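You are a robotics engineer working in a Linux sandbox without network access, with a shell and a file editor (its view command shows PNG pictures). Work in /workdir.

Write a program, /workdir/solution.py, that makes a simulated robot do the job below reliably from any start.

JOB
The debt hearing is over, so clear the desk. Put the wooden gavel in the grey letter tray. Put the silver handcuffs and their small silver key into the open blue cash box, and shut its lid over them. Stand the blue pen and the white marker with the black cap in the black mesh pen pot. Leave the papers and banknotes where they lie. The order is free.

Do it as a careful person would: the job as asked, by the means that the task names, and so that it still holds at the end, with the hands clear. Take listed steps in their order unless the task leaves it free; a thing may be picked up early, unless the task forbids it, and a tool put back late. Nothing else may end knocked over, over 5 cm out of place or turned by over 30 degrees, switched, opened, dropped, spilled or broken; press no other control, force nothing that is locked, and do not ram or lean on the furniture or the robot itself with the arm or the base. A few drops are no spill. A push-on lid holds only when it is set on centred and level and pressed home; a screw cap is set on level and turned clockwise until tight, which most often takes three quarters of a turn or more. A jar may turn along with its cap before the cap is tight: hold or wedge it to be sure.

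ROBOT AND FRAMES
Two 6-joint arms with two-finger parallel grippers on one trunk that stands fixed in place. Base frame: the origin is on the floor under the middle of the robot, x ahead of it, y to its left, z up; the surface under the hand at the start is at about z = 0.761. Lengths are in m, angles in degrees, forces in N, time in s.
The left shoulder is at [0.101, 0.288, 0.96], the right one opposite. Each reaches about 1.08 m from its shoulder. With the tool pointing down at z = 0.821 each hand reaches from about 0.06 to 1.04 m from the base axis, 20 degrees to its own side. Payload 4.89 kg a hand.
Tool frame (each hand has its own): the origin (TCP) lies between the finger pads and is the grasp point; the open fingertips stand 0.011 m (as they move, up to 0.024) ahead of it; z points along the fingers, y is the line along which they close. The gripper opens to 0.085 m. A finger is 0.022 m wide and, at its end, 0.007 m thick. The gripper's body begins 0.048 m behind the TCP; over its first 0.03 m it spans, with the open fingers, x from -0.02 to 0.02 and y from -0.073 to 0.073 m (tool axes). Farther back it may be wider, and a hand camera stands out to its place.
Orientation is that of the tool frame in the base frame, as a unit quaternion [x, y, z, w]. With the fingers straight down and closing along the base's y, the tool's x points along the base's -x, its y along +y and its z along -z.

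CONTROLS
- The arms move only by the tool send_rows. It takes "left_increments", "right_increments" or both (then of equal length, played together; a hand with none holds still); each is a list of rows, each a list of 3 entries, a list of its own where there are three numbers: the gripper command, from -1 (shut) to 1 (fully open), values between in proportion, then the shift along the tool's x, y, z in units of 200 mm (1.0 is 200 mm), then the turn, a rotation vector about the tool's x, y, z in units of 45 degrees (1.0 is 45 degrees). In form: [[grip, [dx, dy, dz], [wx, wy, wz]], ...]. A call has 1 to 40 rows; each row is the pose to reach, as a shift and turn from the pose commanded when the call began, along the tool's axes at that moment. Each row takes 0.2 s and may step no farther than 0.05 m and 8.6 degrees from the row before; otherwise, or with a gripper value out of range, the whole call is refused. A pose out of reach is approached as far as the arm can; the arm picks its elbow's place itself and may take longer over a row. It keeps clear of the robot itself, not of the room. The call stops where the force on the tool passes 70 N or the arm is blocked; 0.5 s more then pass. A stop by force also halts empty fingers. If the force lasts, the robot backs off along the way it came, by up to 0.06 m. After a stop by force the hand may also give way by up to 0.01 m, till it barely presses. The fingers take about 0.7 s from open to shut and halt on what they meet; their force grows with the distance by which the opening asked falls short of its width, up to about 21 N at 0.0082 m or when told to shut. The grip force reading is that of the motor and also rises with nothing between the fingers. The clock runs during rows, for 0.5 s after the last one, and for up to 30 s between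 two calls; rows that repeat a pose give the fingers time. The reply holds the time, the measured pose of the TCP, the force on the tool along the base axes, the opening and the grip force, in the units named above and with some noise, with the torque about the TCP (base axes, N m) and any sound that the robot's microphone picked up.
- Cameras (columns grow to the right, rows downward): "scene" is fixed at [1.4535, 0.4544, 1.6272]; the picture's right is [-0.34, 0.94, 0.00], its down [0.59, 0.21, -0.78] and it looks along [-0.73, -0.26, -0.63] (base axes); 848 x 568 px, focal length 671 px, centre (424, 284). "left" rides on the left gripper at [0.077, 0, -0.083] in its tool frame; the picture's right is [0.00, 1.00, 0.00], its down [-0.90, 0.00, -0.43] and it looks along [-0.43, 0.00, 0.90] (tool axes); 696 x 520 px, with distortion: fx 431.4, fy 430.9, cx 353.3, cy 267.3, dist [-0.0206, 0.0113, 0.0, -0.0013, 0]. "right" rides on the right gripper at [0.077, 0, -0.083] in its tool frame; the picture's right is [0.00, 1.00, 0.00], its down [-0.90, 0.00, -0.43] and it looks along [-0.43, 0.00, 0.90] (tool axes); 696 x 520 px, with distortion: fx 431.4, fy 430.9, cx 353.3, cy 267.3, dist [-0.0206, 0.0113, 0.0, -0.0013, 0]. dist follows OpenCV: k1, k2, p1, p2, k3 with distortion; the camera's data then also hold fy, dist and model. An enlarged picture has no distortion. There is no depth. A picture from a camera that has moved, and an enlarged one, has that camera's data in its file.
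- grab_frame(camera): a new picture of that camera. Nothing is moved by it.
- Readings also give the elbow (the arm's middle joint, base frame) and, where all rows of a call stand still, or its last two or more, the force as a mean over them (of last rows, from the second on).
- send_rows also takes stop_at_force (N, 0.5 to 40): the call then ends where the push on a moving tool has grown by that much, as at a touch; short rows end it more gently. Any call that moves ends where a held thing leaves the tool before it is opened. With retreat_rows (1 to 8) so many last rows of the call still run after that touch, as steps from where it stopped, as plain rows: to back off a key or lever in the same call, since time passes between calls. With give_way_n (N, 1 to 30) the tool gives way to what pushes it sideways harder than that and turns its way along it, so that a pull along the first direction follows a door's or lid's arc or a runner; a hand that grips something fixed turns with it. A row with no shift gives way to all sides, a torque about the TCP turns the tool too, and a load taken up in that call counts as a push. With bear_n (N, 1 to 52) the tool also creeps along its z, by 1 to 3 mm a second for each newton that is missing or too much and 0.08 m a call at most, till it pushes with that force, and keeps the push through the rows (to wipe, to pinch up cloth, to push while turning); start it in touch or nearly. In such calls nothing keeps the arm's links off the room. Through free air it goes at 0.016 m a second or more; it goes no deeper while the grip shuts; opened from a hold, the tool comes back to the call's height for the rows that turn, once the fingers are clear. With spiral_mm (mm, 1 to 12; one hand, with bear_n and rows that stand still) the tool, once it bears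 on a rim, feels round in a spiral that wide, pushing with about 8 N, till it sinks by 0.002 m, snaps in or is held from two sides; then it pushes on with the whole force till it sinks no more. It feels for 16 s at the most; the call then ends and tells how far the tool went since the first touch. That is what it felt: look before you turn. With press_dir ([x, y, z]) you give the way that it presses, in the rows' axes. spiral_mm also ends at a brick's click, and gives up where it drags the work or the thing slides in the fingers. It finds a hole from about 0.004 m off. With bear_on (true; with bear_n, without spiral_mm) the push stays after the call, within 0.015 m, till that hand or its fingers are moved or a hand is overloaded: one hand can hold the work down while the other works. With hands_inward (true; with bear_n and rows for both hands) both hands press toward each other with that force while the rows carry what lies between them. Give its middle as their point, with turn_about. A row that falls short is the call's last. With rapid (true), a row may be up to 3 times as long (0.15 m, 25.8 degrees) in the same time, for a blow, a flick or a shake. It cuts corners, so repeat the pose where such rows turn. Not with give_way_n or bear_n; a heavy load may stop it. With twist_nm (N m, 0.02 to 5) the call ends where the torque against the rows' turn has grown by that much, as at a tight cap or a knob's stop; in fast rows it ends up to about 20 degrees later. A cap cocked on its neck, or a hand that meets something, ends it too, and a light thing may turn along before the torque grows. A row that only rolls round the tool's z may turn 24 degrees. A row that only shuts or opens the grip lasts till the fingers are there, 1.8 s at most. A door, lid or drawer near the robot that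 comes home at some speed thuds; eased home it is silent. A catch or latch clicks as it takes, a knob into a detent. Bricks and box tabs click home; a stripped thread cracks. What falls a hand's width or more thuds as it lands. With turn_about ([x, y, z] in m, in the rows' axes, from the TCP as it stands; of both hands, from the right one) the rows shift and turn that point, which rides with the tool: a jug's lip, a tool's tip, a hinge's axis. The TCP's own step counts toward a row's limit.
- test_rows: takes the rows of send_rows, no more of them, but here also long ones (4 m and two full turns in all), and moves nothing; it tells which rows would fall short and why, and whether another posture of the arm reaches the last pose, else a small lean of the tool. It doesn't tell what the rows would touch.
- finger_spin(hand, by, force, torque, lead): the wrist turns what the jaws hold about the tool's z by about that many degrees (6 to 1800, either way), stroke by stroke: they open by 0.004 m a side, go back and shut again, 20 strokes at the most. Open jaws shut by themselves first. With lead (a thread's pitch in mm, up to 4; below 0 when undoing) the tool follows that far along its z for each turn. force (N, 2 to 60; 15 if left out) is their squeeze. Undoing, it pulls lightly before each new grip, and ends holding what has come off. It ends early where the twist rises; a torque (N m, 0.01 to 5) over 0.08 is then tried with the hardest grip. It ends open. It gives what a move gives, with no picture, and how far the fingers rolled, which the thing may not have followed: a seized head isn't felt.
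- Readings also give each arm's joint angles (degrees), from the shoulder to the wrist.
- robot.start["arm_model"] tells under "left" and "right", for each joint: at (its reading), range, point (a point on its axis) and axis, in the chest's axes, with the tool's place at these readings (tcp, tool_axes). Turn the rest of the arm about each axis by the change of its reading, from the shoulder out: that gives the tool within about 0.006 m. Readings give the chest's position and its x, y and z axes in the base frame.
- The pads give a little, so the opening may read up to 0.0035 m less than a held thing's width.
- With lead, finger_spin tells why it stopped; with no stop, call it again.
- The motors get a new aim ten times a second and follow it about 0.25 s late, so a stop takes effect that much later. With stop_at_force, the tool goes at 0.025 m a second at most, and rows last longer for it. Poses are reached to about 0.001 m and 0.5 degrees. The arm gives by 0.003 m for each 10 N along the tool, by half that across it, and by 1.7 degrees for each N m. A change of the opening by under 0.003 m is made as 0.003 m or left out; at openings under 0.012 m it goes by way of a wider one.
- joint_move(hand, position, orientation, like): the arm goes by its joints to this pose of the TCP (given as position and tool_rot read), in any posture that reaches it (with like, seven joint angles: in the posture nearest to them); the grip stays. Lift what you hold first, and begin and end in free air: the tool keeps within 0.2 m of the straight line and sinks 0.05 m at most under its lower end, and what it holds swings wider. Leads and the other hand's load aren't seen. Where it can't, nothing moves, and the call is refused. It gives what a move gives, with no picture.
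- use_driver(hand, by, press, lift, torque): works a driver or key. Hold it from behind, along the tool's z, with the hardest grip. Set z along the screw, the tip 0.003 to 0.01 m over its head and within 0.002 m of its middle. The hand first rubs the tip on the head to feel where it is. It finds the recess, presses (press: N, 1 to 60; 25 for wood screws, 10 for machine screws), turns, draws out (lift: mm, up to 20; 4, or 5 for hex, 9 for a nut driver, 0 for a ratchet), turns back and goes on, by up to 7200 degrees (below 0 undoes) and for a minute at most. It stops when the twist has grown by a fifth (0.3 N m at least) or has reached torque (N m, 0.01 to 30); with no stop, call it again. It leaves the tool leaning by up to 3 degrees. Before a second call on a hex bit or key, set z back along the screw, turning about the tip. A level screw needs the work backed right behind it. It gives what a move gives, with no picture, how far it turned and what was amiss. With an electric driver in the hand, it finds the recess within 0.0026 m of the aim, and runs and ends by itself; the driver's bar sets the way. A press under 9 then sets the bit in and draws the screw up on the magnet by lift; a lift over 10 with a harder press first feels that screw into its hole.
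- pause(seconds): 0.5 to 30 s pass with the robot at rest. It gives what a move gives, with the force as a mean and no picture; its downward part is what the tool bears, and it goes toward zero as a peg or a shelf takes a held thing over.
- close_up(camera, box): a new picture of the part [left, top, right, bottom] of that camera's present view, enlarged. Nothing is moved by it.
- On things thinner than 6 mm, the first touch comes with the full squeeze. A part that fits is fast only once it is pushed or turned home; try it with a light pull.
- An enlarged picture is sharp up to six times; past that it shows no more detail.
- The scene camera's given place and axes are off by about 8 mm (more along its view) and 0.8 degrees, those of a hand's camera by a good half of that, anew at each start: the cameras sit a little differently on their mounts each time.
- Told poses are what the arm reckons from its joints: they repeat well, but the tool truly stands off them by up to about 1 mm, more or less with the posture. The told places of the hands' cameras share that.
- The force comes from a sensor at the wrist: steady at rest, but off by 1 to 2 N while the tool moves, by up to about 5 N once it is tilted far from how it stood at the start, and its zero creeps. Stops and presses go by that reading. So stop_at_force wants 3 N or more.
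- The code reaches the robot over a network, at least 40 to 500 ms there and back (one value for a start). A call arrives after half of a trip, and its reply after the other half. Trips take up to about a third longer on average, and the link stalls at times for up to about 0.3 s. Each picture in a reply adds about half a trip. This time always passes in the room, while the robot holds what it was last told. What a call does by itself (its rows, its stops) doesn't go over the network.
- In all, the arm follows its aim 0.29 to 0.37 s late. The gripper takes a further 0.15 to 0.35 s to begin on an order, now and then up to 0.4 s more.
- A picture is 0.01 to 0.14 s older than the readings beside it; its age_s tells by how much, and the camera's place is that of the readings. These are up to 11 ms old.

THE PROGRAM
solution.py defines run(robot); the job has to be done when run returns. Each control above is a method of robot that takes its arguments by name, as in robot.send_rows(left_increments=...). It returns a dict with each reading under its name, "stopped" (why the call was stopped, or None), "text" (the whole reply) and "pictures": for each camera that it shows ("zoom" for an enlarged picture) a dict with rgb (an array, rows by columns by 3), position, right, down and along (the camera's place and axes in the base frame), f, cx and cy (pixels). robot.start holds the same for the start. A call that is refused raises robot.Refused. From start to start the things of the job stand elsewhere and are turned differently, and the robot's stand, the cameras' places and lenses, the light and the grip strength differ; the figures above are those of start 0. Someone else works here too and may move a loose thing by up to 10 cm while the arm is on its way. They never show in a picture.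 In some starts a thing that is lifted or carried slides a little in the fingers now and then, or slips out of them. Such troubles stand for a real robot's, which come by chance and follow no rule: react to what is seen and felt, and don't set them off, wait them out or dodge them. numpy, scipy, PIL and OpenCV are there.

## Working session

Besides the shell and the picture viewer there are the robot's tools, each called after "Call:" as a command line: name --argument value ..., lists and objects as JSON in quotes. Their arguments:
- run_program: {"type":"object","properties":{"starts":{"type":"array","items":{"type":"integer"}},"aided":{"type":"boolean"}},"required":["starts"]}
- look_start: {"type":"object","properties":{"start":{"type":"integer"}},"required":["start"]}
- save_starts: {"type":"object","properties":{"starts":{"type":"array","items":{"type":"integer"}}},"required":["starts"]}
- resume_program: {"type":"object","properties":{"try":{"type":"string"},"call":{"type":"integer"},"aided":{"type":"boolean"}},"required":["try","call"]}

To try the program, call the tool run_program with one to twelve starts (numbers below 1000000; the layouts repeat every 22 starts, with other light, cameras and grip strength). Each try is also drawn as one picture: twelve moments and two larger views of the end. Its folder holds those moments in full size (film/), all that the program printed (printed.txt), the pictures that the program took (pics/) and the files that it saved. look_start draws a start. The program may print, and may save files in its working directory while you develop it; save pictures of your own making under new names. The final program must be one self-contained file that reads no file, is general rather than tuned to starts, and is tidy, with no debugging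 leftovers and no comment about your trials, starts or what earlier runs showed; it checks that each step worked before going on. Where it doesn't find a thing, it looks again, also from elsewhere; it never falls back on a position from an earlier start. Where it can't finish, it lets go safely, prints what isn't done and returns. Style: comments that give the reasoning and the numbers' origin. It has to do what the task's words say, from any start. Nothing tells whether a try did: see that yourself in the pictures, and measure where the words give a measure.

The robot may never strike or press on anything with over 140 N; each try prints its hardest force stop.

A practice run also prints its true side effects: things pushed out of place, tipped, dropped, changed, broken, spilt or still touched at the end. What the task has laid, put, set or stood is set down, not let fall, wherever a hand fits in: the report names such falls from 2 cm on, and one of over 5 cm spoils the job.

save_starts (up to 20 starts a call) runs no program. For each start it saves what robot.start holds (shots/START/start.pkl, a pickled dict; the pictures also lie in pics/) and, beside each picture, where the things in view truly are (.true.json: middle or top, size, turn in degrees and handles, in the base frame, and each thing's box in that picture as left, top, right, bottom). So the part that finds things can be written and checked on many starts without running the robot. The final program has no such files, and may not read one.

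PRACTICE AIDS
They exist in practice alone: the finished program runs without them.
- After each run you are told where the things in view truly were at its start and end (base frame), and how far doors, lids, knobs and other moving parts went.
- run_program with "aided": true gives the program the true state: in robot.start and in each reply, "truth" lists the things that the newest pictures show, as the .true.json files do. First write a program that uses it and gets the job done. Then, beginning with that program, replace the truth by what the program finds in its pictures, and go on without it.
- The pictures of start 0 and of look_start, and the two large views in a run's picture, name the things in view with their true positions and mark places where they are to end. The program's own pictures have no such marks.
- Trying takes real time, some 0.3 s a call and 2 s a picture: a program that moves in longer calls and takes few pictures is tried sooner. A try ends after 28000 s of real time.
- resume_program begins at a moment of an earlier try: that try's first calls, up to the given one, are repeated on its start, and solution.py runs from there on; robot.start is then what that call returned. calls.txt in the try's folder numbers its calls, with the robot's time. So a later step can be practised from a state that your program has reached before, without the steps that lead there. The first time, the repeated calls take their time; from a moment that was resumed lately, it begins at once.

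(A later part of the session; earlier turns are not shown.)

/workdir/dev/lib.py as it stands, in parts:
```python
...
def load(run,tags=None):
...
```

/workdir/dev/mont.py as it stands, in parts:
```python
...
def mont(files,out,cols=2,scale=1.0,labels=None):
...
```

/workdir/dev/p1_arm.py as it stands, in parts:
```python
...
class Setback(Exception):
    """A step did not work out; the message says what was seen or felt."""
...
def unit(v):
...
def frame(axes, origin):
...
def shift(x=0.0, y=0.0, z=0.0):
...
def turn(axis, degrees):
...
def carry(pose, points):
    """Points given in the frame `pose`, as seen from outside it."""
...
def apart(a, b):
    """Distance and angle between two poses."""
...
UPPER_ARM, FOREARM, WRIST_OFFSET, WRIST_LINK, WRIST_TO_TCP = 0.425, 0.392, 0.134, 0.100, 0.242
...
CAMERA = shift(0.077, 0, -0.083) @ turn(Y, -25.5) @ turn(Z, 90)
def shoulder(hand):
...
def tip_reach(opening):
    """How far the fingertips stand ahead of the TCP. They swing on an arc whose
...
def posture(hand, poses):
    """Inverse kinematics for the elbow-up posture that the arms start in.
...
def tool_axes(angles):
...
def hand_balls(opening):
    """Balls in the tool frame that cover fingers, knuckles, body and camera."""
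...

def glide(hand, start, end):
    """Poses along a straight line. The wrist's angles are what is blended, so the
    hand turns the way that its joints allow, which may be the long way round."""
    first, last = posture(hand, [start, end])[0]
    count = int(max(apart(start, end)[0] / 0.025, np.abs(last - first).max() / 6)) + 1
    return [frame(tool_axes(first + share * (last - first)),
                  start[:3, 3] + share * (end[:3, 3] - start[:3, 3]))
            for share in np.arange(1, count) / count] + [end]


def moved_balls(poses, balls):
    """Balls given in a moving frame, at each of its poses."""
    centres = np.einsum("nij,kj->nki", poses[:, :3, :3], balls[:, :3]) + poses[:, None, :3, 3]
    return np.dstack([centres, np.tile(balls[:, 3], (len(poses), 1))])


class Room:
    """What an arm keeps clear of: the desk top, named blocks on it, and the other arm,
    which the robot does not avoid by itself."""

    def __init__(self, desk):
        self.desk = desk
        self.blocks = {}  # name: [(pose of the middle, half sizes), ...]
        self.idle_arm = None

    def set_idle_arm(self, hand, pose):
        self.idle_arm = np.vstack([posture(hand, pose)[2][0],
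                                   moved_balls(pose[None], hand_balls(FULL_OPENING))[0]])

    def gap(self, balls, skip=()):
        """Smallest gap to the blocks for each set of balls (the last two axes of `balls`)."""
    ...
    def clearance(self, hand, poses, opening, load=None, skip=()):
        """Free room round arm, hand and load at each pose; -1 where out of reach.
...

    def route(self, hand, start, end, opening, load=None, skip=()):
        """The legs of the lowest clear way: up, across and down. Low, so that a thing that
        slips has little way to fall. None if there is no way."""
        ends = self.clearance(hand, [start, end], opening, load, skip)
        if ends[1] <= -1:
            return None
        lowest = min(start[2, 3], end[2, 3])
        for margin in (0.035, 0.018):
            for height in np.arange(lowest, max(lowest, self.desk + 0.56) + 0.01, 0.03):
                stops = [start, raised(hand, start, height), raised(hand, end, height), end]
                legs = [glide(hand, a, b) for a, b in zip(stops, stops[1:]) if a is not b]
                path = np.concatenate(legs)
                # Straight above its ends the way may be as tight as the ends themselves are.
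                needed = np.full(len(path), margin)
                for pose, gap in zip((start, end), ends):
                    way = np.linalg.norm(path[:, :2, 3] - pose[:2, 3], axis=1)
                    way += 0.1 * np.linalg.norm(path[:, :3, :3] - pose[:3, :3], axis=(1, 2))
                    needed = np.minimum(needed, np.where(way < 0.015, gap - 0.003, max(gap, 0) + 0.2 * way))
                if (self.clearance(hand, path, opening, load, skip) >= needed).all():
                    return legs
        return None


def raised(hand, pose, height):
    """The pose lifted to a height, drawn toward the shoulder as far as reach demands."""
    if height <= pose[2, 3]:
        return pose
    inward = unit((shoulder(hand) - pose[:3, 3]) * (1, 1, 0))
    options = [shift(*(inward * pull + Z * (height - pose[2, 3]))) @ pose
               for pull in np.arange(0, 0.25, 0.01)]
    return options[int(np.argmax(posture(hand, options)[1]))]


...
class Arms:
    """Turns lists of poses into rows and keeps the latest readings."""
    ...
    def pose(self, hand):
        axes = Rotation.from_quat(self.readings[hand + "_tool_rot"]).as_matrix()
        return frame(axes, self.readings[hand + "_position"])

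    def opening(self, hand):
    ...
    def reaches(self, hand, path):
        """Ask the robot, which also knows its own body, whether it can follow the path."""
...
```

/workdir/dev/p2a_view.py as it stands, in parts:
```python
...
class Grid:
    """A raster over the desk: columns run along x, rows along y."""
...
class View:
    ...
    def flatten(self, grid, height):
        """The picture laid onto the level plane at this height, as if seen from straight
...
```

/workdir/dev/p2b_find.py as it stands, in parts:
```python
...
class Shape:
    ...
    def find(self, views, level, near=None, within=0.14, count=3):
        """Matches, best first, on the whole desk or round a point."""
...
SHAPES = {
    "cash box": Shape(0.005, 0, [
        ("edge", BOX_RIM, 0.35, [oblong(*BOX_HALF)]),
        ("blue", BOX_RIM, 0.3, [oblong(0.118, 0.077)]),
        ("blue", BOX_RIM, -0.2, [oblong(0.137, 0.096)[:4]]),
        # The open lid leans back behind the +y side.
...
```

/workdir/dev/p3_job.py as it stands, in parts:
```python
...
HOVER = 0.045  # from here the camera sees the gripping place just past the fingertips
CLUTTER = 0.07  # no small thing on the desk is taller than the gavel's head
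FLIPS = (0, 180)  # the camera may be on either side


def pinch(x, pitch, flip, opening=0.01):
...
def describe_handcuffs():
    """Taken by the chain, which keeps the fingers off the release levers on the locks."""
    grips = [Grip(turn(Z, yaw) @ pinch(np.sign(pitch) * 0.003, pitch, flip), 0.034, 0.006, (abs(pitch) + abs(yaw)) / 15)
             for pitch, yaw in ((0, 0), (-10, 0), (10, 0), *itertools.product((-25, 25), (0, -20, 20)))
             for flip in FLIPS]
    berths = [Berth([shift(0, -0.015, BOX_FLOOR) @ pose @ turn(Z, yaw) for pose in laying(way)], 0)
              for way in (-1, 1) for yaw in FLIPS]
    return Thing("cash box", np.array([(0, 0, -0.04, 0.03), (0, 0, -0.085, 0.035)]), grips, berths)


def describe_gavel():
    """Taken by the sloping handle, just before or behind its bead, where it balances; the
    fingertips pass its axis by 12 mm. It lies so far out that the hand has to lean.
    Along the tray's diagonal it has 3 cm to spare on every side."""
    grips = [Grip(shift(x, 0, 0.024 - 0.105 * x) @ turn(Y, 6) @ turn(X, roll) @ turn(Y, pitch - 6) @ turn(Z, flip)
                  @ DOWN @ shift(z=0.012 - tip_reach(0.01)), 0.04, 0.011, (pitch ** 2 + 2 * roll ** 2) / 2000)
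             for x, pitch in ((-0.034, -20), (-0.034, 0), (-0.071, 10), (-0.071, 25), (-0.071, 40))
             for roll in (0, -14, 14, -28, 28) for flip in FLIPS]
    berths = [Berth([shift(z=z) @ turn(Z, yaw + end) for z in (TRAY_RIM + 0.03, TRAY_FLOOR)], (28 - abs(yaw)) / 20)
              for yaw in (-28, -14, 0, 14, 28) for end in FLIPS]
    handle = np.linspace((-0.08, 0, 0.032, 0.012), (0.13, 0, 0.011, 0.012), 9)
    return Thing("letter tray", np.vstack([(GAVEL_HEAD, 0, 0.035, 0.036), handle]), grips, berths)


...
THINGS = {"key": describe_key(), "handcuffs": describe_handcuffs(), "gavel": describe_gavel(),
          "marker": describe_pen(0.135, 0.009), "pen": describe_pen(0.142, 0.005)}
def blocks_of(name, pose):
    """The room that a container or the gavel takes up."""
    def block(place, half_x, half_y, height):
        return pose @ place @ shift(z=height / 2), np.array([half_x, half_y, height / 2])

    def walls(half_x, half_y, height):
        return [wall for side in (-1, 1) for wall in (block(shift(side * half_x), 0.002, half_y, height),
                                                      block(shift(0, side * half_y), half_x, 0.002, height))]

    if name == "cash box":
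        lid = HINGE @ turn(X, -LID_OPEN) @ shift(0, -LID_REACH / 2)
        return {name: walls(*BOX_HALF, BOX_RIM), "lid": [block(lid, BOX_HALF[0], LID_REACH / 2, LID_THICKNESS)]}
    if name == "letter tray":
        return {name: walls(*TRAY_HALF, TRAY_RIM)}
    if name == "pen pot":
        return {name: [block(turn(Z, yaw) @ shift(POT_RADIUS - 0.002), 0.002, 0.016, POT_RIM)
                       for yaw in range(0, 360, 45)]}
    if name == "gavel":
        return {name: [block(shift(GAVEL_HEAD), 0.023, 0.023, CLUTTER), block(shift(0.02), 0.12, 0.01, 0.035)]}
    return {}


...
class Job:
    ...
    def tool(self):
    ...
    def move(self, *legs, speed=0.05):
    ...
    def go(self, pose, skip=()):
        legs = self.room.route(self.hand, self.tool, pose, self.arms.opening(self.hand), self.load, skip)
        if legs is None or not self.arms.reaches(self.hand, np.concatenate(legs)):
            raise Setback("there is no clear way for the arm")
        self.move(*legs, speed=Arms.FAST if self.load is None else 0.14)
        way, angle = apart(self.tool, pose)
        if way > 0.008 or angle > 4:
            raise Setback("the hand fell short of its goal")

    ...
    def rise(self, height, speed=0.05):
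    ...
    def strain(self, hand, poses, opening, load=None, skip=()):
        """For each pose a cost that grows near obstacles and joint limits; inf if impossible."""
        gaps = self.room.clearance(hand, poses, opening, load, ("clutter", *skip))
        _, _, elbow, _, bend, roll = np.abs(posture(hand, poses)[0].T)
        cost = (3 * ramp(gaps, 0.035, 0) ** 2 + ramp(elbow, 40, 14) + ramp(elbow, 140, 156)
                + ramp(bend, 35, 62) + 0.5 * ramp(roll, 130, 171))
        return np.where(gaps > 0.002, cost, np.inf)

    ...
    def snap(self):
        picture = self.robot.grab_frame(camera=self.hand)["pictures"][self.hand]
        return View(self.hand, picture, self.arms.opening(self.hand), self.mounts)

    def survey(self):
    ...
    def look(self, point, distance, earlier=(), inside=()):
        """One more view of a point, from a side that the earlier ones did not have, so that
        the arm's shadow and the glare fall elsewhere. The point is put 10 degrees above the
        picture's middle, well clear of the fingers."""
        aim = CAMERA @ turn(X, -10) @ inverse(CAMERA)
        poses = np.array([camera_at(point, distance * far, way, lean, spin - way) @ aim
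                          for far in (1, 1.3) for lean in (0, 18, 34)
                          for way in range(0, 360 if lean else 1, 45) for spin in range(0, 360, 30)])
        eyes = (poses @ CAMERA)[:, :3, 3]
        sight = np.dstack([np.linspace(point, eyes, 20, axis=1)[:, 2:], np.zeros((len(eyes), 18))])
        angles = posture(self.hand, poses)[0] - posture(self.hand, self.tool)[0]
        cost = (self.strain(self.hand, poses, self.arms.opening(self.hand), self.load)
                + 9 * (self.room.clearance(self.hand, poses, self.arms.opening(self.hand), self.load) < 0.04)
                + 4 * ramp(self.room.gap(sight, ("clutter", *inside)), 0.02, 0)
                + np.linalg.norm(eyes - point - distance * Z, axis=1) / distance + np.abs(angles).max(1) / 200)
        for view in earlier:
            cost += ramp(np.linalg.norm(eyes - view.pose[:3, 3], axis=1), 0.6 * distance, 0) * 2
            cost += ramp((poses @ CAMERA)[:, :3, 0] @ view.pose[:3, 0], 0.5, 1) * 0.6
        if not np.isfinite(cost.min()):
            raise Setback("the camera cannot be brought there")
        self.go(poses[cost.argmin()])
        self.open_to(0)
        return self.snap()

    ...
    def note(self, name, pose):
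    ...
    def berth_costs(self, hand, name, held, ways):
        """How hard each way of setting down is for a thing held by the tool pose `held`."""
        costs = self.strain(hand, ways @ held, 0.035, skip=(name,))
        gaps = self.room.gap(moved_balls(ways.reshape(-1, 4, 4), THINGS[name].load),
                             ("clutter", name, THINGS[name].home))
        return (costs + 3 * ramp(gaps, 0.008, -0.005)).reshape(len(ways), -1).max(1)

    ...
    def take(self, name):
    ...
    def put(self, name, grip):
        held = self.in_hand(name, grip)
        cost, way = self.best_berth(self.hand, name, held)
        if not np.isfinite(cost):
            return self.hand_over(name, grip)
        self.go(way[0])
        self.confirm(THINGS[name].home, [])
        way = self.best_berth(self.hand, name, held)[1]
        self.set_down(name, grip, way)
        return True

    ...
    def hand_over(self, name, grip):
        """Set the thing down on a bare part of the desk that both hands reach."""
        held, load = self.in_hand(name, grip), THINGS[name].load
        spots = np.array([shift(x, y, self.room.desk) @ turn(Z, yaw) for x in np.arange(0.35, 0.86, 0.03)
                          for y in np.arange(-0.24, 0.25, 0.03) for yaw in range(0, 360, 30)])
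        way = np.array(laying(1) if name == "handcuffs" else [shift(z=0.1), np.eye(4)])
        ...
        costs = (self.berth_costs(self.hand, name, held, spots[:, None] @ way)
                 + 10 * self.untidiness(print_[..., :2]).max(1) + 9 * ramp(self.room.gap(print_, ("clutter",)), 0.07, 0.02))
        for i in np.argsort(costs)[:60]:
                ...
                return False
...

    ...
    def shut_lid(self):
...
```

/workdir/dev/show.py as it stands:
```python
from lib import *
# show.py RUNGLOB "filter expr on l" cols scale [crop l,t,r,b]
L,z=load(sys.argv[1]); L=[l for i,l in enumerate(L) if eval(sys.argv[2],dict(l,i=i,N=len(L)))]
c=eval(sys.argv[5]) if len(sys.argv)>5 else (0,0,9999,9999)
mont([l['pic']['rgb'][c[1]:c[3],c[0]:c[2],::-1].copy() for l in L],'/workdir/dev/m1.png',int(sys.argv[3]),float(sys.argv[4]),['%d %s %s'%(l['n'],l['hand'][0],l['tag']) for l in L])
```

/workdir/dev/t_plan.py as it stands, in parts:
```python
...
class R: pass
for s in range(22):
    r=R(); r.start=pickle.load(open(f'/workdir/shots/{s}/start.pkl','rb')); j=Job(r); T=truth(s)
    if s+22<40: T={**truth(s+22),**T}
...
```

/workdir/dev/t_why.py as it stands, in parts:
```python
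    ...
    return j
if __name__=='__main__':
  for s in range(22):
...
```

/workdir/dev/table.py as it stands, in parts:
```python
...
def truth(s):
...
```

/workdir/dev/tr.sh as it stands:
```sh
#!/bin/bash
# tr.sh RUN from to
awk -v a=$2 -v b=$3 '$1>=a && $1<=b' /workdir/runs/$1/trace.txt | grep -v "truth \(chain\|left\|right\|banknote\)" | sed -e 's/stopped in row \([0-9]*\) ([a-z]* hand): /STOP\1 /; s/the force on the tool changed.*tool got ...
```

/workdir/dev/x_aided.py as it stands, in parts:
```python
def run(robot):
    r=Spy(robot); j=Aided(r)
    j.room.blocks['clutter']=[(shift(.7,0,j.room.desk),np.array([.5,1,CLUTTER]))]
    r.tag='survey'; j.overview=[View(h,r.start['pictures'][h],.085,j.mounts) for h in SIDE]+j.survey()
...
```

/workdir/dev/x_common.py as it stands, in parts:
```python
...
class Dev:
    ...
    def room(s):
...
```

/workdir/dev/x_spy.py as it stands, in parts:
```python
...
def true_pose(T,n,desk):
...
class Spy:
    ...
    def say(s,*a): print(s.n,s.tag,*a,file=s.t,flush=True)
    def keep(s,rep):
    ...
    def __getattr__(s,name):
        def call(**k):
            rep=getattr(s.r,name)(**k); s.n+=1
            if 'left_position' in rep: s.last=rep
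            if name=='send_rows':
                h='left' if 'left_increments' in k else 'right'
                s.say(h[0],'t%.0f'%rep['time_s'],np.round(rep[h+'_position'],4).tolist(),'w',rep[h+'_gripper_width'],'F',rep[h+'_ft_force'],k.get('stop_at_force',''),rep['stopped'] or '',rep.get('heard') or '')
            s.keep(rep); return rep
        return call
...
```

View /workdir/runs/011_start16/film.png

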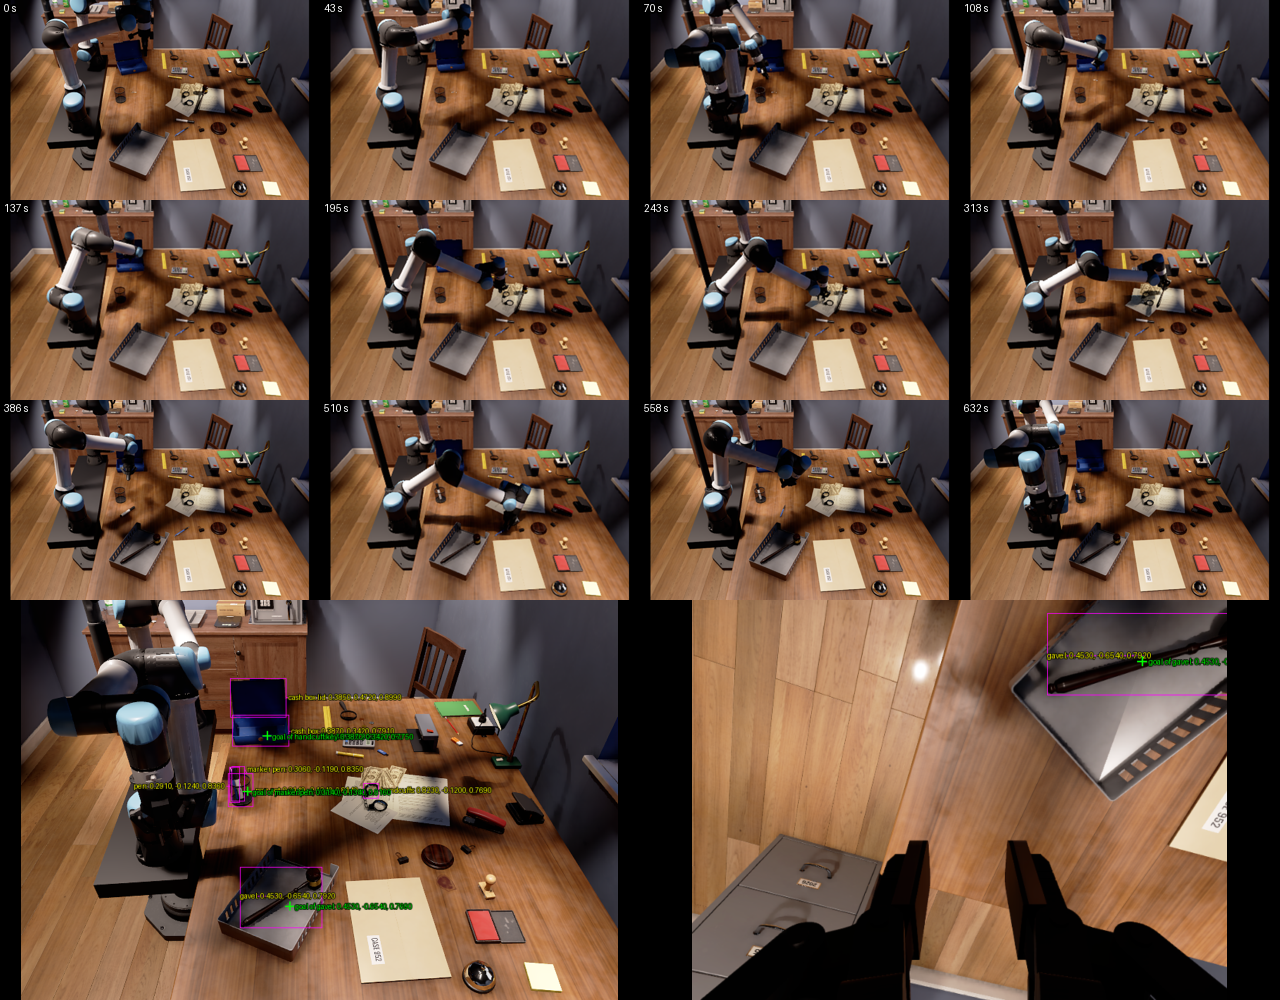

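```bash
cd /workdir/dev
./tr.sh 011_start16 58 72; ./tr.sh 011_start16 108 114; ./tr.sh 011_start2 97 122 | grep -v "^1[01]. lid   truth"; python3 show.py 011_start16 "n in (59,64,67,109,115,135)" 3 .6
```

```text
58 put key l t91 [0.406 0.1813 0.925] w 0.0 F [0.3 0.1 -0.8]  STOP19 the held thing left the tool thud
58 put key   truth handcuff key [0.431 0.13 0.766] -8.0 178 
58 put key SETBACK the arm was stopped: STOP19 the held thing left the tool
61 put key l t93 [0.4059 0.1812 0.9251] w 0.03 F [0.0 -0.1 -0.8]   
62 put key l t96 [0.4052 0.1813 1.005] w 0.03 F [0.3 -0.4 -0.9]   
64 take key l t102 [0.2208 0.7813 1.1982] w 0.03 F [-0.2 -0.4 -0.8]   
64 take key   truth cash box [0.389 0.34 0.796] 3.0 4 
64 take key   truth cash box lid [0.381 0.477 0.895] None None 105.0
66 take key r t108 [0.4563 0.0851 0.9234] w 0.0 F [-0.8 -0.7 -0.4]   
69 take key r t112 [0.3852 0.1291 0.926] w 0.0 F [0.0 -0.6 -0.1]   
71 take key r t114 [0.3852 0.129 0.9264] w 0.0199 F [0.0 -0.6 -0.1]   
108 take handcuffs r t176 [0.7818 -0.1901 0.8358] w 0.034 F [0.8 0.5 0.4]   
110 take handcuffs r t178 [0.7812 -0.189 0.8249] w 0.034 F [0.2 0.0 -0.2]   
111 take handcuffs r t180 [0.781 -0.1902 0.7971] w 0.034 F [-0.1 0.6 0.7] 4.0  
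112 take handcuffs r t182 [0.7814 -0.1899 0.7935] w 0.034 F [-0.5 0.2 2.0] 4.0 STOP7 touch 
113 take handcuffs r t183 [0.7814 -0.19 0.7943] w 0.034 F [-0.3 0.4 0.0]   
114 take handcuffs r t185 [0.7815 -0.19 0.7944] w 0.0 F [-0.2 0.4 0.2]   
114 take handcuffs SETBACK the fingers stand 0.0000 m apart not on the handcuffs
99 lid r t154 [0.2179 -0.7797 1.1981] w 0.0 F [0.2 0.2 -0.1]   
100 lid l t156 [0.2202 0.7807 1.1994] w 0.07 F [0.2 0.3 -0.4]   
102 lid l t160 [0.4106 0.3396 1.0231] w 0.07 F [-0.3 1.3 0.8]   
103 lid l t163 [0.4253 0.3384 0.9754] w 0.07 F [-0.1 0.2 0.7] 4.0  
104 lid l t172 [0.6286 0.3086 0.8828] w 0.0704 F [0.6 -1.2 -2.1]   
105 lid l t172 [0.6314 0.3093 0.8726] w 0.0704 F [1.3 -1.1 -2.0]   
106 lid l t175 [0.6605 0.305 0.8719] w 0.07 F [0.4 0.1 0.0]   click
107 lid l t178 [0.6608 0.305 0.9419] w 0.07 F [0.8 -0.2 -0.7]   
108 lid l t180 [0.6607 0.305 0.9417] w 0.0 F [1.0 -0.3 -0.9]   
110 lid l t184 [0.6321 0.3494 0.9005] w 0.0 F [0.5 0.5 0.2]   
111 lid l t187 [0.6325 0.3494 0.8709] w 0.0 F [0.4 -0.3 0.5] 4.0 STOP15 touch 
111 lid LANDED lid True 0.0001
113 lid l t190 [0.6325 0.3494 0.8709] w 0.0 F [0.9 0.0 0.9] 15 STOP8 touch 
113 lid LANDED lid True 0.0001
115 lid l t192 [0.6323 0.3493 0.9213] w 0.0 F [0.5 -0.4 -0.5]   
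117 check lid l t195 [0.5719 0.4103 1.0635] w 0.0 F [0.0 0.7 -0.5]   
120 check lid l t198 [0.6157 0.2118 1.0275] w 0.0 F [0.6 -0.8 -0.2]   
```

View /workdir/dev/m1.png

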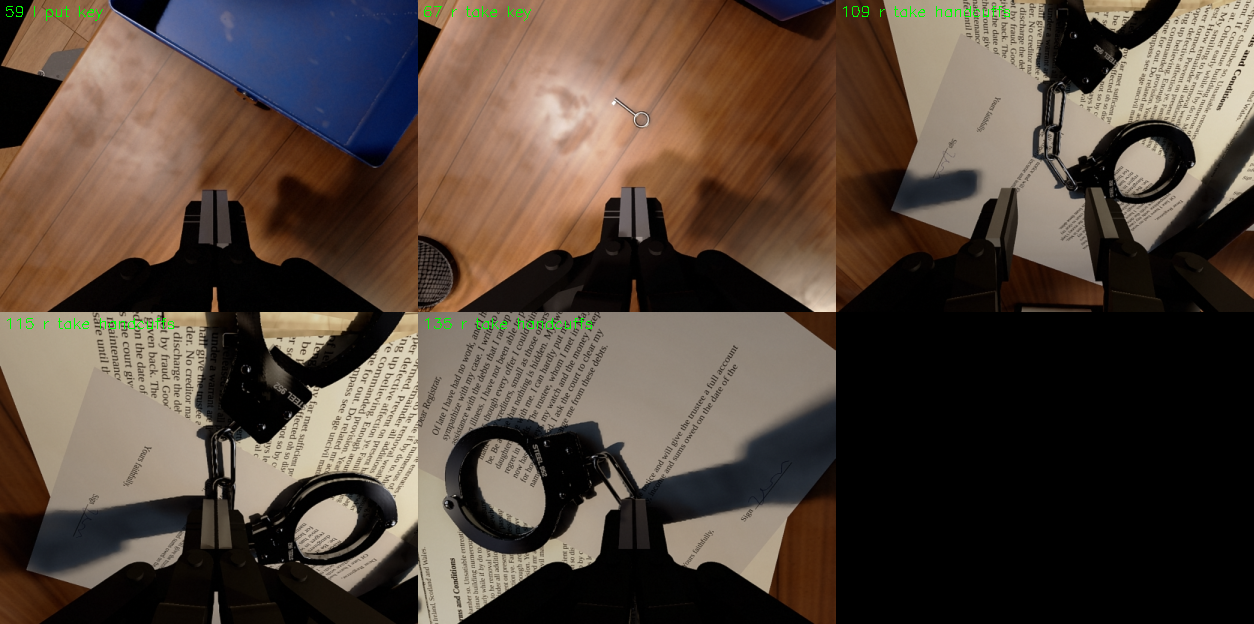

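```bash
cd /workdir/dev && python3 - <<'EOF'
s=open('p1_arm.py').read()
a=s.index('    def route('); b=s.index('def raised(')
s=s[:a]+'''    def headroom(self, poses, opening, load=None):
        """How far hand and load are above the small things that lie about on the desk."""
        balls = moved_balls(poses, np.vstack([hand_balls(opening), *([] if load is None else load)]))
        return (balls[..., 2] - balls[..., 3]).min(1) - self.desk - CLUTTER

    def routes(self, hand, start, end, opening, load=None, skip=()):
        """Clear ways as legs up, across and down. The lowest come first, so that a thing that
        slips has little way to fall."""
        lowest = min(start[2, 3], end[2, 3])
        for margin in (0.035, 0.018):
            for height in np.arange(lowest, max(lowest, self.desk + 0.56) + 0.01, 0.02):
                stops = [start, raised(hand, start, height), raised(hand, end, height), end]
                legs = [glide(hand, a, b) for a, b in zip(stops, stops[1:]) if a is not b]
                path = np.concatenate([[start], *legs])
                gaps, headroom = self.clearance(hand, path, opening, load, skip), self.headroom(path, opening, load)
                # At its ends the way is as tight as they are; it has to climb out of them steeply.
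                ways = np.array([np.linalg.norm(path[:, :2, 3] - pose[:2, 3], axis=1) for pose in (start, end)])
                least_gaps = (gaps[[0, -1], None] - 0.004 + 0.2 * ways).min(0).clip(-0.05, margin)
                least_headroom = (headroom[[0, -1], None] - 0.02 + ways).min(0).clip(None, 0.01)
                if (gaps >= least_gaps)[1:].all() and (headroom >= least_headroom).all():
                    yield legs


'''+s[b:]
s=s.replace('''class Room:''','''CLUTTER = 0.07  # no small thing on the desk is taller than the gavel's head


class Room:''')
open('p1_arm.py','w').write(s)
s=open('p3_job.py').read()
s=s.replace("CLUTTER = 0.07  # no small thing on the desk is taller than the gavel's head\n","")
s=s.replace('("clutter", *skip)','skip').replace('("clutter", *inside)','inside').replace('("clutter", name, THINGS','(name, THINGS').replace(', ("clutter",))',')')
a=s.index('        legs = self.room.route('); b=s.index('        self.move(*legs, speed=Arms.FAST')
s=s[:a]+'''        routes = self.room.routes(self.hand, self.tool, pose, self.arms.opening(self.hand), self.load, skip)
        legs = next((legs for legs in itertools.islice(routes, 0, 16, 4)
                     if self.arms.reaches(self.hand, np.concatenate(legs))), None)
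        if legs is None:
            raise Setback("there is no clear way for the arm")
'''+s[b:]
s=s.replace('''self.load) < 0.04)''','''self.load) < 0.04)
                + 9 * (self.room.headroom(poses, 0, self.load) < 0)''')
open('p3_job.py','w').write(s)
for f in ('t_plan.py','t_why.py','x_aided.py'):
    s=open(f).read(); open(f,'w').write(''.join(l for l in s.splitlines(True) if "blocks['clutter']" not in l))
s=open('x_spy.py').read()
s=s.replace("            s.keep(rep); return rep","            if name=='test_rows' and 'fall short' in rep['text']: s.say('TEST',rep['text'][:300].replace('\\n',' '))\n            s.keep(rep); return rep")
open('x_spy.py','w').write(s)
EOF
cat > t_dry.py <<'EOF'
"""kinematic dry run of the whole job on every layout, with things displaced at random"""
from lib import *
from table import truth
import traceback
class Fake:
    def __init__(s,st): s.start=st; s.r={k:v for k,v in st.items() if k!='pictures'}; s.rows=0
    def send_rows(s,**k):
        h='left' if 'left_increments' in k else 'right'; R=k[h+'_increments']; s.rows+=len(R)+4
        P=[np.eye(4)]+[frame(Rotation.from_rotvec(np.array(w)*45,degrees=True).as_matrix(),np.array(d)*.2) for g,d,w in R]
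        for a,b in zip(P,P[1:]): assert apart(a,b)[0]<.05 and apart(a,b)[1]<8.6,apart(a,b)
        T=frame(Rotation.from_quat(s.r[h+'_tool_rot']).as_matrix(),s.r[h+'_position'])@P[-1]
        s.r={**s.r,h+'_position':T[:3,3],h+'_tool_rot':Rotation.from_matrix(T[:3,:3]).as_quat(),h+'_gripper_width':(R[-1][0]+1)/2*.085,'stopped':None}; return s.r
    def test_rows(s,**k): return {'text':''}
    def pause(s,**k): return s.r
class V: pass
class Dry(Job):
    def snap(s): v=V(); v.pose=s.tool@CAMERA; return v
    def feel(s,path,force=4,speed=.024):
        s.move(path if speed>.02 else [shift(z=.01)@path[-1]]); return speed<.02
    def check_held(s,*a): pass
    def sight(s,n):
        W=[]
        for i in range(2): W.append(s.look(s.places[n][:3,3],{'key':.2,'pen':.22,'marker':.22,'handcuffs':.24,'gavel':.3,'pen pot':.32}.get(n,.4),W,(n,)))
    def confirm(s,*a): pass
    def landed(s,*a): pass
    def untidiness(s,p): return (p[...,0]>.74)*1.
if __name__=='__main__':
  amp=float(sys.argv[1]); rng=np.random.default_rng(int(sys.argv[2]))
  for s in map(int,sys.argv[3:] or range(22)):
    j=Dry(Fake(pickle.load(open(f'/workdir/shots/{s}/start.pkl','rb')))); T=truth(s); out=[]; t=time.time()
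    if s+22<40: T={**truth(s+22),**T}
    j.survey()
    for n in ('cash box','letter tray','pen pot',*THINGS):
        while True:
            P=shift(*(unit(rng.normal(size=2))*amp*(1 if n in THINGS else .4)))@true_pose(T,n,.761)@turn(Z,rng.uniform(-1,1)*amp*250)
            if n not in THINGS or not amp or (j.room.gap(moved_balls(P[None],THINGS[n].load))[0]>.02 and P[0,3]>.23): break
        j.note(n,P)
    for n in ('key','handcuffs','lid','gavel','marker','pen'):
        try:
            if n=='lid': j.shut_lid(); out.append(j.hand[0]); continue
            for i in range(2):
                ok=j.put(n,j.take(n)); out.append(j.hand[0]+('' if ok else '>'))
                if ok: break
            j.sight(THINGS[n].home)
        except Setback as e:
            out.append('[%s %s: %s]'%(n,'/'.join(f.name for f in traceback.extract_tb(e.__traceback__)[1:]),str(e)[:22])); j.load=None; j.rise(.1)
    if '[' in ''.join(out) or '>' in ''.join(out): print(s,' '.join(out),j.robot.rows//5,round(time.time()-t))
EOF
python3 t_dry.py 0 0
```

```text
1 l l l l> r r r 345 6
2 [key take/go: there is no clear way ] r l l l l 289 5
4 l l l l [marker take/use/go: there is no clear way ] [pen take/use/go: there is no clear way ] 219 4
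5 l l l l [gavel sight/look/go: there is no clear way ] l r 308 5
6 l l l l [marker take/use/go: there is no clear way ] [pen take/use/go: there is no clear way ] 231 4
9 [key take/sight/look/go: there is no clear way ] r r r r r 269 4
13 l l l [gavel take: neither hand can get a] l r 273 4
16 l r [lid shut_lid/use/go: there is no clear way ] r r r 290 4
19 r r [lid shut_lid/use/go: there is no clear way ] [gavel take/use/go: there is no clear way ] r r 235 4
20 r [key sight/look/go: there is no clear way ] [handcuffs take/use/go: there is no clear way ] [lid shut_lid/sight/look/go: there is no clear way ] r r r 229 3
```

```bash
cd /workdir/dev && python3 - <<'EOF'
s=open('p1_arm.py').read()
a=s.index('def glide('); b=s.index('def moved_balls(')
s=s[:a]+'''def glide(hand, start, end):
    """Poses from start to end. The wrist swings round the shoulder, which a straight line
    might pass too closely, and its angles are blended, so that the hand turns the way that
    its joints allow."""
    first, last = posture(hand, [start, end])[0]
    wrists = [(carry(pose, -WRIST_TO_TCP * Z) - shoulder(hand)) @ (1, 1j, 0) for pose in (start, end)]
    count = int(max(apart(start, end)[0] / 0.02, np.abs(last - first).max() / 5)) + 1
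    path = []
    for share in np.arange(1, count) / count:
        mix = np.array([1 - share, share])
        wrist = mix @ np.abs(wrists) * np.exp(1j * mix @ np.angle(wrists))
        axes = tool_axes(mix @ [first, last])
        x, y, _ = shoulder(hand) + (wrist.real, wrist.imag, 0) + WRIST_TO_TCP * axes[:, 2]
        path.append(frame(axes, (x, y, mix @ [start[2, 3], end[2, 3]])))
    return path + [end]


'''+s[b:]
s=s.replace("CLUTTER = 0.07  # no small thing on the desk is taller than the gavel's head","CLUTTER = 0.045  # twice the height of the clips, pens and sound block that lie about")
open('p1_arm.py','w').write(s)
s=open('p3_job.py').read()
s=s.replace("0.023, 0.023, CLUTTER)","0.023, 0.023, 0.07)").replace("(0, -14, 14, -28, 28) for flip","(0, -14, 14, -28, 28, -40, 40) for flip").replace("tip_reach(0.01)), 0.04, 0.011,","tip_reach(0.01)), 0.036, 0.012,")
open('p3_job.py','w').write(s)
EOF
python3 t_dry.py 0 0; python3 - <<'EOF'
from lib import *
out=[]
for run in sorted(glob.glob('/workdir/runs/011*')):
    L,z=load(run,['take handcuffs']); V=[l['view'] for l in L[:2]]; P=true_pose(L[0]['truth'],'handcuffs',z); c=P[:3,3]+[.025,0,0]
    g=Grid(c-[.08,.11,0],c+[.08,.11,0],.0006); M=SHAPES['cuff'].find(V,z,c,.14,4); print([round(m.score,2) for m in M])
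    for v in V:
        im=v.flatten(g,z+.005)[0][...,::-1].astype(np.uint8).copy()
        for m in M[:2]:
            for x in (0,.056): cv2.circle(im,tuple(((carry(m.pose,[x,0,0])[:2]-g.low)/g.step).astype(int).tolist()),3,(0,0,255),-1)
        out.append(im)
mont(out,'m1.png',6,1)
EOF
```

```text
1 l l l l> r r r 352 7
2 [key put/go: there is no clear way ] r l l l l 305 5
5 l l l l [gavel sight/look/go: there is no clear way ] l r 309 5
19 r r l l [gavel sight/look/go: there is no clear way ] r r 313 4
20 r [key sight/look/go: there is no clear way ] l l l r r 324 4
[np.float64(0.59), np.float64(0.54), np.float64(0.33), np.float64(0.32)]
[np.float64(0.56), np.float64(0.53), np.float64(0.36)]Traceback (most recent call last):
  File "<stdin>", line 4, in <module>
KeyError: 'view'
```

View /workdir/dev/m1.png

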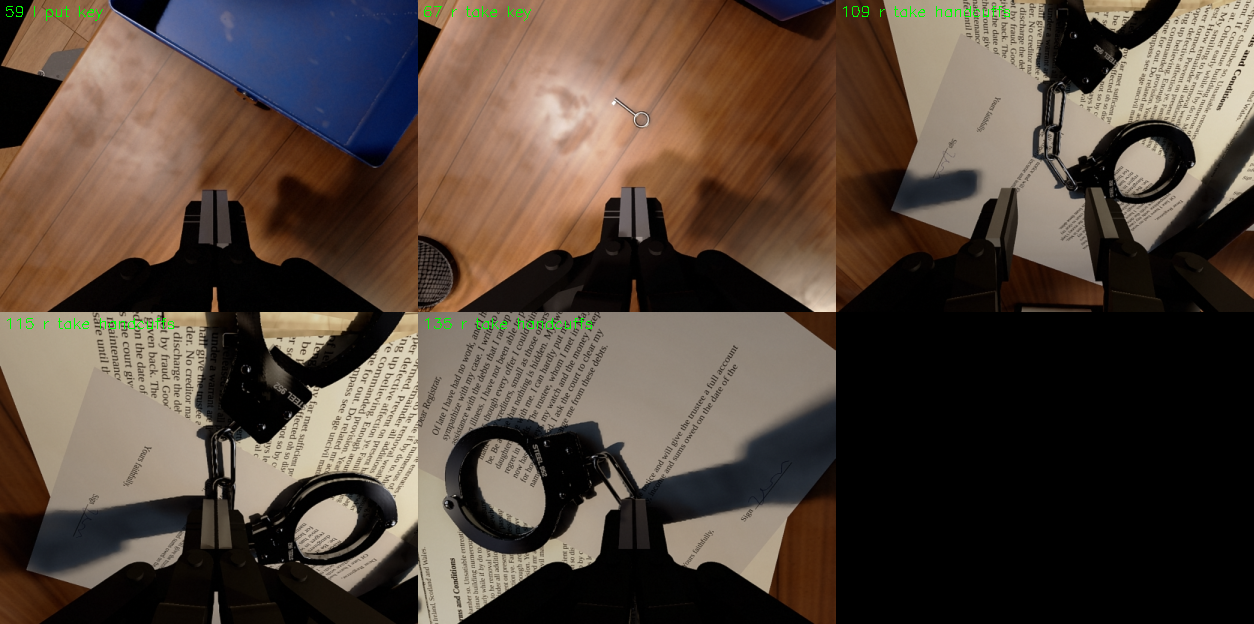

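```bash
cd /workdir/dev && python3 - <<'EOF'
from lib import *
out=[]
for run in sorted(glob.glob('/workdir/runs/011*'))[:2]:
    L,z=load(run,['take handcuffs']); V=[l['view'] for l in L[:3]]; P=true_pose(L[0]['truth'],'handcuffs',z); c=P[:3,3]+[.03,0,0]
    g=Grid(c-[.06,.11,0],c+[.06,.11,0],.00048); M=SHAPES['cuff'].find(V[:2],z,c,.14,4)
    for v in V:
        im=(255*(v.flatten(g,z+.005)[0][...,::-1]/255)**.6).astype(np.uint8).copy()
        for m in M[:2]:
            for x in (0,.056): cv2.circle(im,tuple(((carry(m.pose,[x,0,0])[:2]-g.low)/g.step).astype(int).tolist()),3,(0,0,255),-1)
        cv2.circle(im,tuple(((P[:2,3]-g.low)/g.step).astype(int).tolist()),3,(0,255,0),-1)
        out.append(im)
mont(out,'m1.png',6,1)
EOF
```

```text
(no output)
```

View /workdir/dev/m1.png

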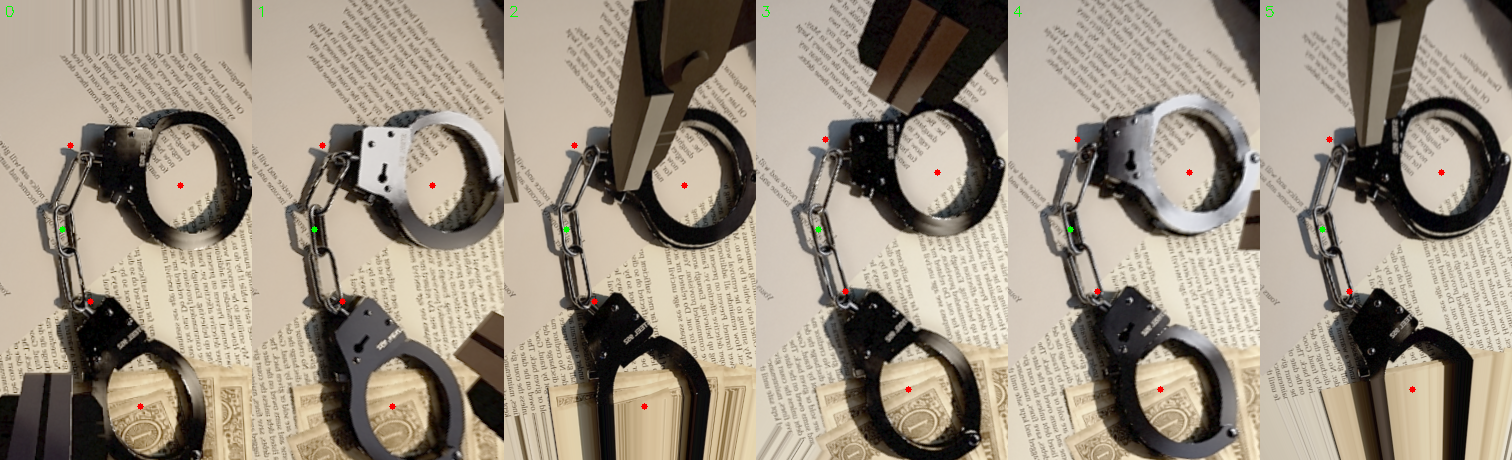

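```bash
cd /workdir/dev && sed -i 's/pitch, flip), 0.034, 0.006,/pitch, flip), 0.022, 0.006,/' p3_job.py && cat > t_dbg.py <<'EOF'
from t_dry import *
import t_dry
def go(s,pose,skip=()):
    try: Job.go(s,pose,skip)
    except Setback:
        h=s.hand; a=s.tool; o=s.arms.opening(h); print('FAIL',h,a[:3,3].round(2),pose[:3,3].round(2),posture(h,[a,pose])[0].round().tolist(),s.room.clearance(h,[a,pose],o,s.load,skip).round(3))
        for H in (1.0,1.12):
            st=[a,raised(h,a,H),raised(h,pose,H),pose]
            for p,q in zip(st,st[1:]):
                if p is not q:
                    g=glide(h,p,q); c=s.room.clearance(h,g,o,s.load,skip); print('  ',H,c.min().round(3),c.argmin(),len(c),posture(h,g)[0][c.argmin()].round())
        raise
Dry.go=go
src=open('t_dry.py').read(); exec(src[src.index("if __name__"):])
EOF
python3 t_dbg.py 0 0 2 5 19 20
```

```text
FAIL left [0.35 0.23 0.83] [0.6  0.35 0.87] [[-25.0, 7.0, 135.0, 102.0, 21.0, 60.0], [5.0, 28.0, 93.0, 113.0, 5.0, 12.0]] [0.02  0.054]
   1.0 0.016 0 9 [-25.   4. 134. 102.  21.  60.]
   1.0 -0.007 3 14 [-17.  -1. 111. 105.  16.  46.]
   1.0 0.054 6 7 [  5.  28.  93. 113.   5.  12.]
   1.12 0.016 0 15 [-25.   4. 134. 102.  21.  60.]
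   1.12 0.11 4 14 [-15.  -1.  93. 106.  15.  42.]
   1.12 0.054 12 13 [  5.  28.  93. 113.   5.  12.]
2 [key put/go/go: there is no clear way ] r l l l l 305 5
FAIL left [ 0.44 -0.3   1.05] [ 0.28 -0.18  1.08] [[-54.0, 36.0, 60.0, 74.0, 5.0, 94.0], [-65.0, 10.0, 113.0, 44.0, 19.0, 152.0]] [0.045 0.07 ]
   1.0 0.001 4 12 [-59.  23.  85.  61.  11. 118.]
   1.12 0.037 3 4 [-54.  36.  51.  74.   5.  94.]
   1.12 -0.012 4 12 [-59.  21.  80.  61.  11. 118.]
   1.12 0.062 0 2 [-65.   8. 111.  44.  19. 152.]
5 l l l l [gavel sight/look/go/go: there is no clear way ] l r 308 5
FAIL left [ 0.41 -0.23  1.06] [ 0.22 -0.12  1.09] [[-53.0, 29.0, 68.0, 82.0, 3.0, 66.0], [-72.0, 2.0, 117.0, 52.0, 29.0, 115.0]] [0.06  0.105]
   1.0 -0.001 3 12 [-60.  19.  86.  72.  12.  82.]
   1.12 0.05 3 4 [-53.  29.  59.  82.   3.  66.]
   1.12 -0.01 3 11 [-60.  16.  82.  71.  13.  83.]
   1.12 0.101 0 2 [-72.   1. 116.  52.  29. 115.]
19 r r l l [gavel sight/look/go/go: there is no clear way ] r r 313 4
FAIL right [0.38 0.24 1.17] [0.18 0.22 0.99] [[52.0, 26.0, 57.0, 78.0, 5.0, -126.0], [80.0, 22.0, 108.0, 56.0, -33.0, -107.0]] [0.058 0.047]
   1.0 -0.036 5 14 [  64.   19.   82.   69.  -11. -118.]
   1.0 0.047 0 1 [  80.   22.  108.   56.  -33. -107.]
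   1.12 -0.046 4 11 [  64.   18.   77.   68.  -12. -117.]
   1.12 0.023 0 7 [  80.   14.  100.   56.  -33. -107.]
20 r [key sight/look/go/go: there is no clear way ] l l l r r 324 4
```

```bash
cd /workdir/dev && python3 - <<'EOF'
s=open('p1_arm.py').read()
a=s.index('    def routes('); b=s.index('def raised(')
s=s[:a]+'''    def is_clear(self, hand, path, margin, opening, load, skip):
        """At its ends a path is as tight as they are; it has to climb out of them steeply."""
        gaps, headroom = self.clearance(hand, path, opening, load, skip), self.headroom(path, opening, load)
        ways = cdist(path[[0, -1], :2, 3], path[:, :2, 3])
        at_ends = gaps[[0, -1], None]
        least_gaps = (np.minimum(at_ends - 0.004, 0.6 * at_ends) + 0.2 * ways).min(0).clip(-0.05, margin)
        least_headroom = (headroom[[0, -1], None] - 0.02 + ways).min(0).clip(None, 0.01)
        return (gaps >= least_gaps)[1:].all() and (headroom >= least_headroom).all()

    def overflight(self, path, load, names):
        """Length of the way on which the load, if it slipped, could land on these blocks."""
        balls = moved_balls(path, load)
        balls[..., 2] = self.desk + 0.02
        gaps = self.gap(balls, set(self.blocks) - set(names))
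        return np.linalg.norm(np.diff(path[:, :3, 3], axis=0), axis=1) @ np.clip(1.5 - gaps[1:] / 0.06, 0, 1)

    def routes(self, hand, start, end, opening, load=None, skip=(), spare=()):
        """Clear ways, best first, as legs up, across and down. The middle leg may bow to either
        side. Low ways are preferred, and with a load those that pass beside the blocks named
        in `spare`, so that a slip does little harm."""
        lowest, found = min(start[2, 3], end[2, 3]), []
        aside = np.cross(Z, end[:3, 3] - start[:3, 3])
        for margin, bow in itertools.product((0.035, 0.018), (0, -0.2, 0.2, -0.4, 0.4)):
            for height in np.arange(lowest, max(lowest, self.desk + 0.56) + 0.01, 0.02):
                up, over = raised(hand, start, height), raised(hand, end, height)
                across = glide(hand, up, over)
                shares = np.arange(1, len(across) + 1) / len(across)
                legs = [glide(hand, start, up) if up is not start else [],
                        [shift(*(aside * bow * np.sin(np.pi * share))) @ pose for share, pose in zip(shares, across)],
                        glide(hand, over, end) if over is not end else []]
                path = np.array([start, *itertools.chain(*legs)])
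                if self.is_clear(hand, path, margin, opening, load, skip):
                    cost = height + abs(bow) / 3 - 20 * margin
                    if load is not None:
                        cost += 2 * self.overflight(path, load, spare)
                    found.append((cost, [leg for leg in legs if leg]))
                    break
            if found and load is None:
                break
        return [legs for _, legs in sorted(found, key=lambda option: option[0])]


'''+s[b:]
s=s.replace('''        self.idle_arm = np.vstack([posture(hand, pose)[2][0],
''','''        housing = [(*shoulder(hand), 0.1), (*(shoulder(hand) - 0.11 * Z), 0.09)]
        self.idle_arm = np.vstack([housing, posture(hand, pose)[2][0],
''')
open('p1_arm.py','w').write(s)
s=open('p3_job.py').read()
a=s.index('    def go('); b=s.index('        if legs is None')
s=s[:a]+'''    def go(self, *poses, skip=(), spare=()):
        """Travel to the first of the poses to which there is a clear way."""
        routes = (legs for pose in poses for legs in self.room.routes(
            self.hand, self.tool, pose, self.arms.opening(self.hand), self.load, skip, spare))
        legs = next((legs for legs in routes if self.arms.reaches(self.hand, np.concatenate(legs))), None)
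'''+s[b:]
s=s.replace("way, angle = apart(self.tool, pose)","way, angle = apart(self.tool, legs[-1][-1])")
s=s.replace('''        if not np.isfinite(cost.min()):
            raise Setback("the camera cannot be brought there")
        self.go(poses[cost.argmin()])''','''        self.go(*(poses[i] for i in np.argsort(cost)[:8] if np.isfinite(cost[i])))''')
s=s.replace('''        self.go(way[0])
        self.confirm(THINGS''','''        self.go(way[0], spare={"cash box", "lid", "letter tray", "pen pot"} - {THINGS[name].home})
        self.confirm(THINGS''')
open('p3_job.py','w').write(s)
EOF
python3 t_dry.py 0 0;  python3 t_dry.py .09 1; cat p1_arm.py p2a_view.py p2b_find.py p3_job.py x_spy.py x_aided.py > ../solution.py
```

```text
1 l l l l> r r r 352 9
0 r l l [gavel take: neither hand can get a] l l 284 6
8 r r l [gavel take: neither hand can get a] r r 283 7
12 l [handcuffs take: neither hand can get a] l r r r 269 5
13 l l l [gavel take: neither hand can get a] r r 281 6
17 l l l l> r r r 368 10
```

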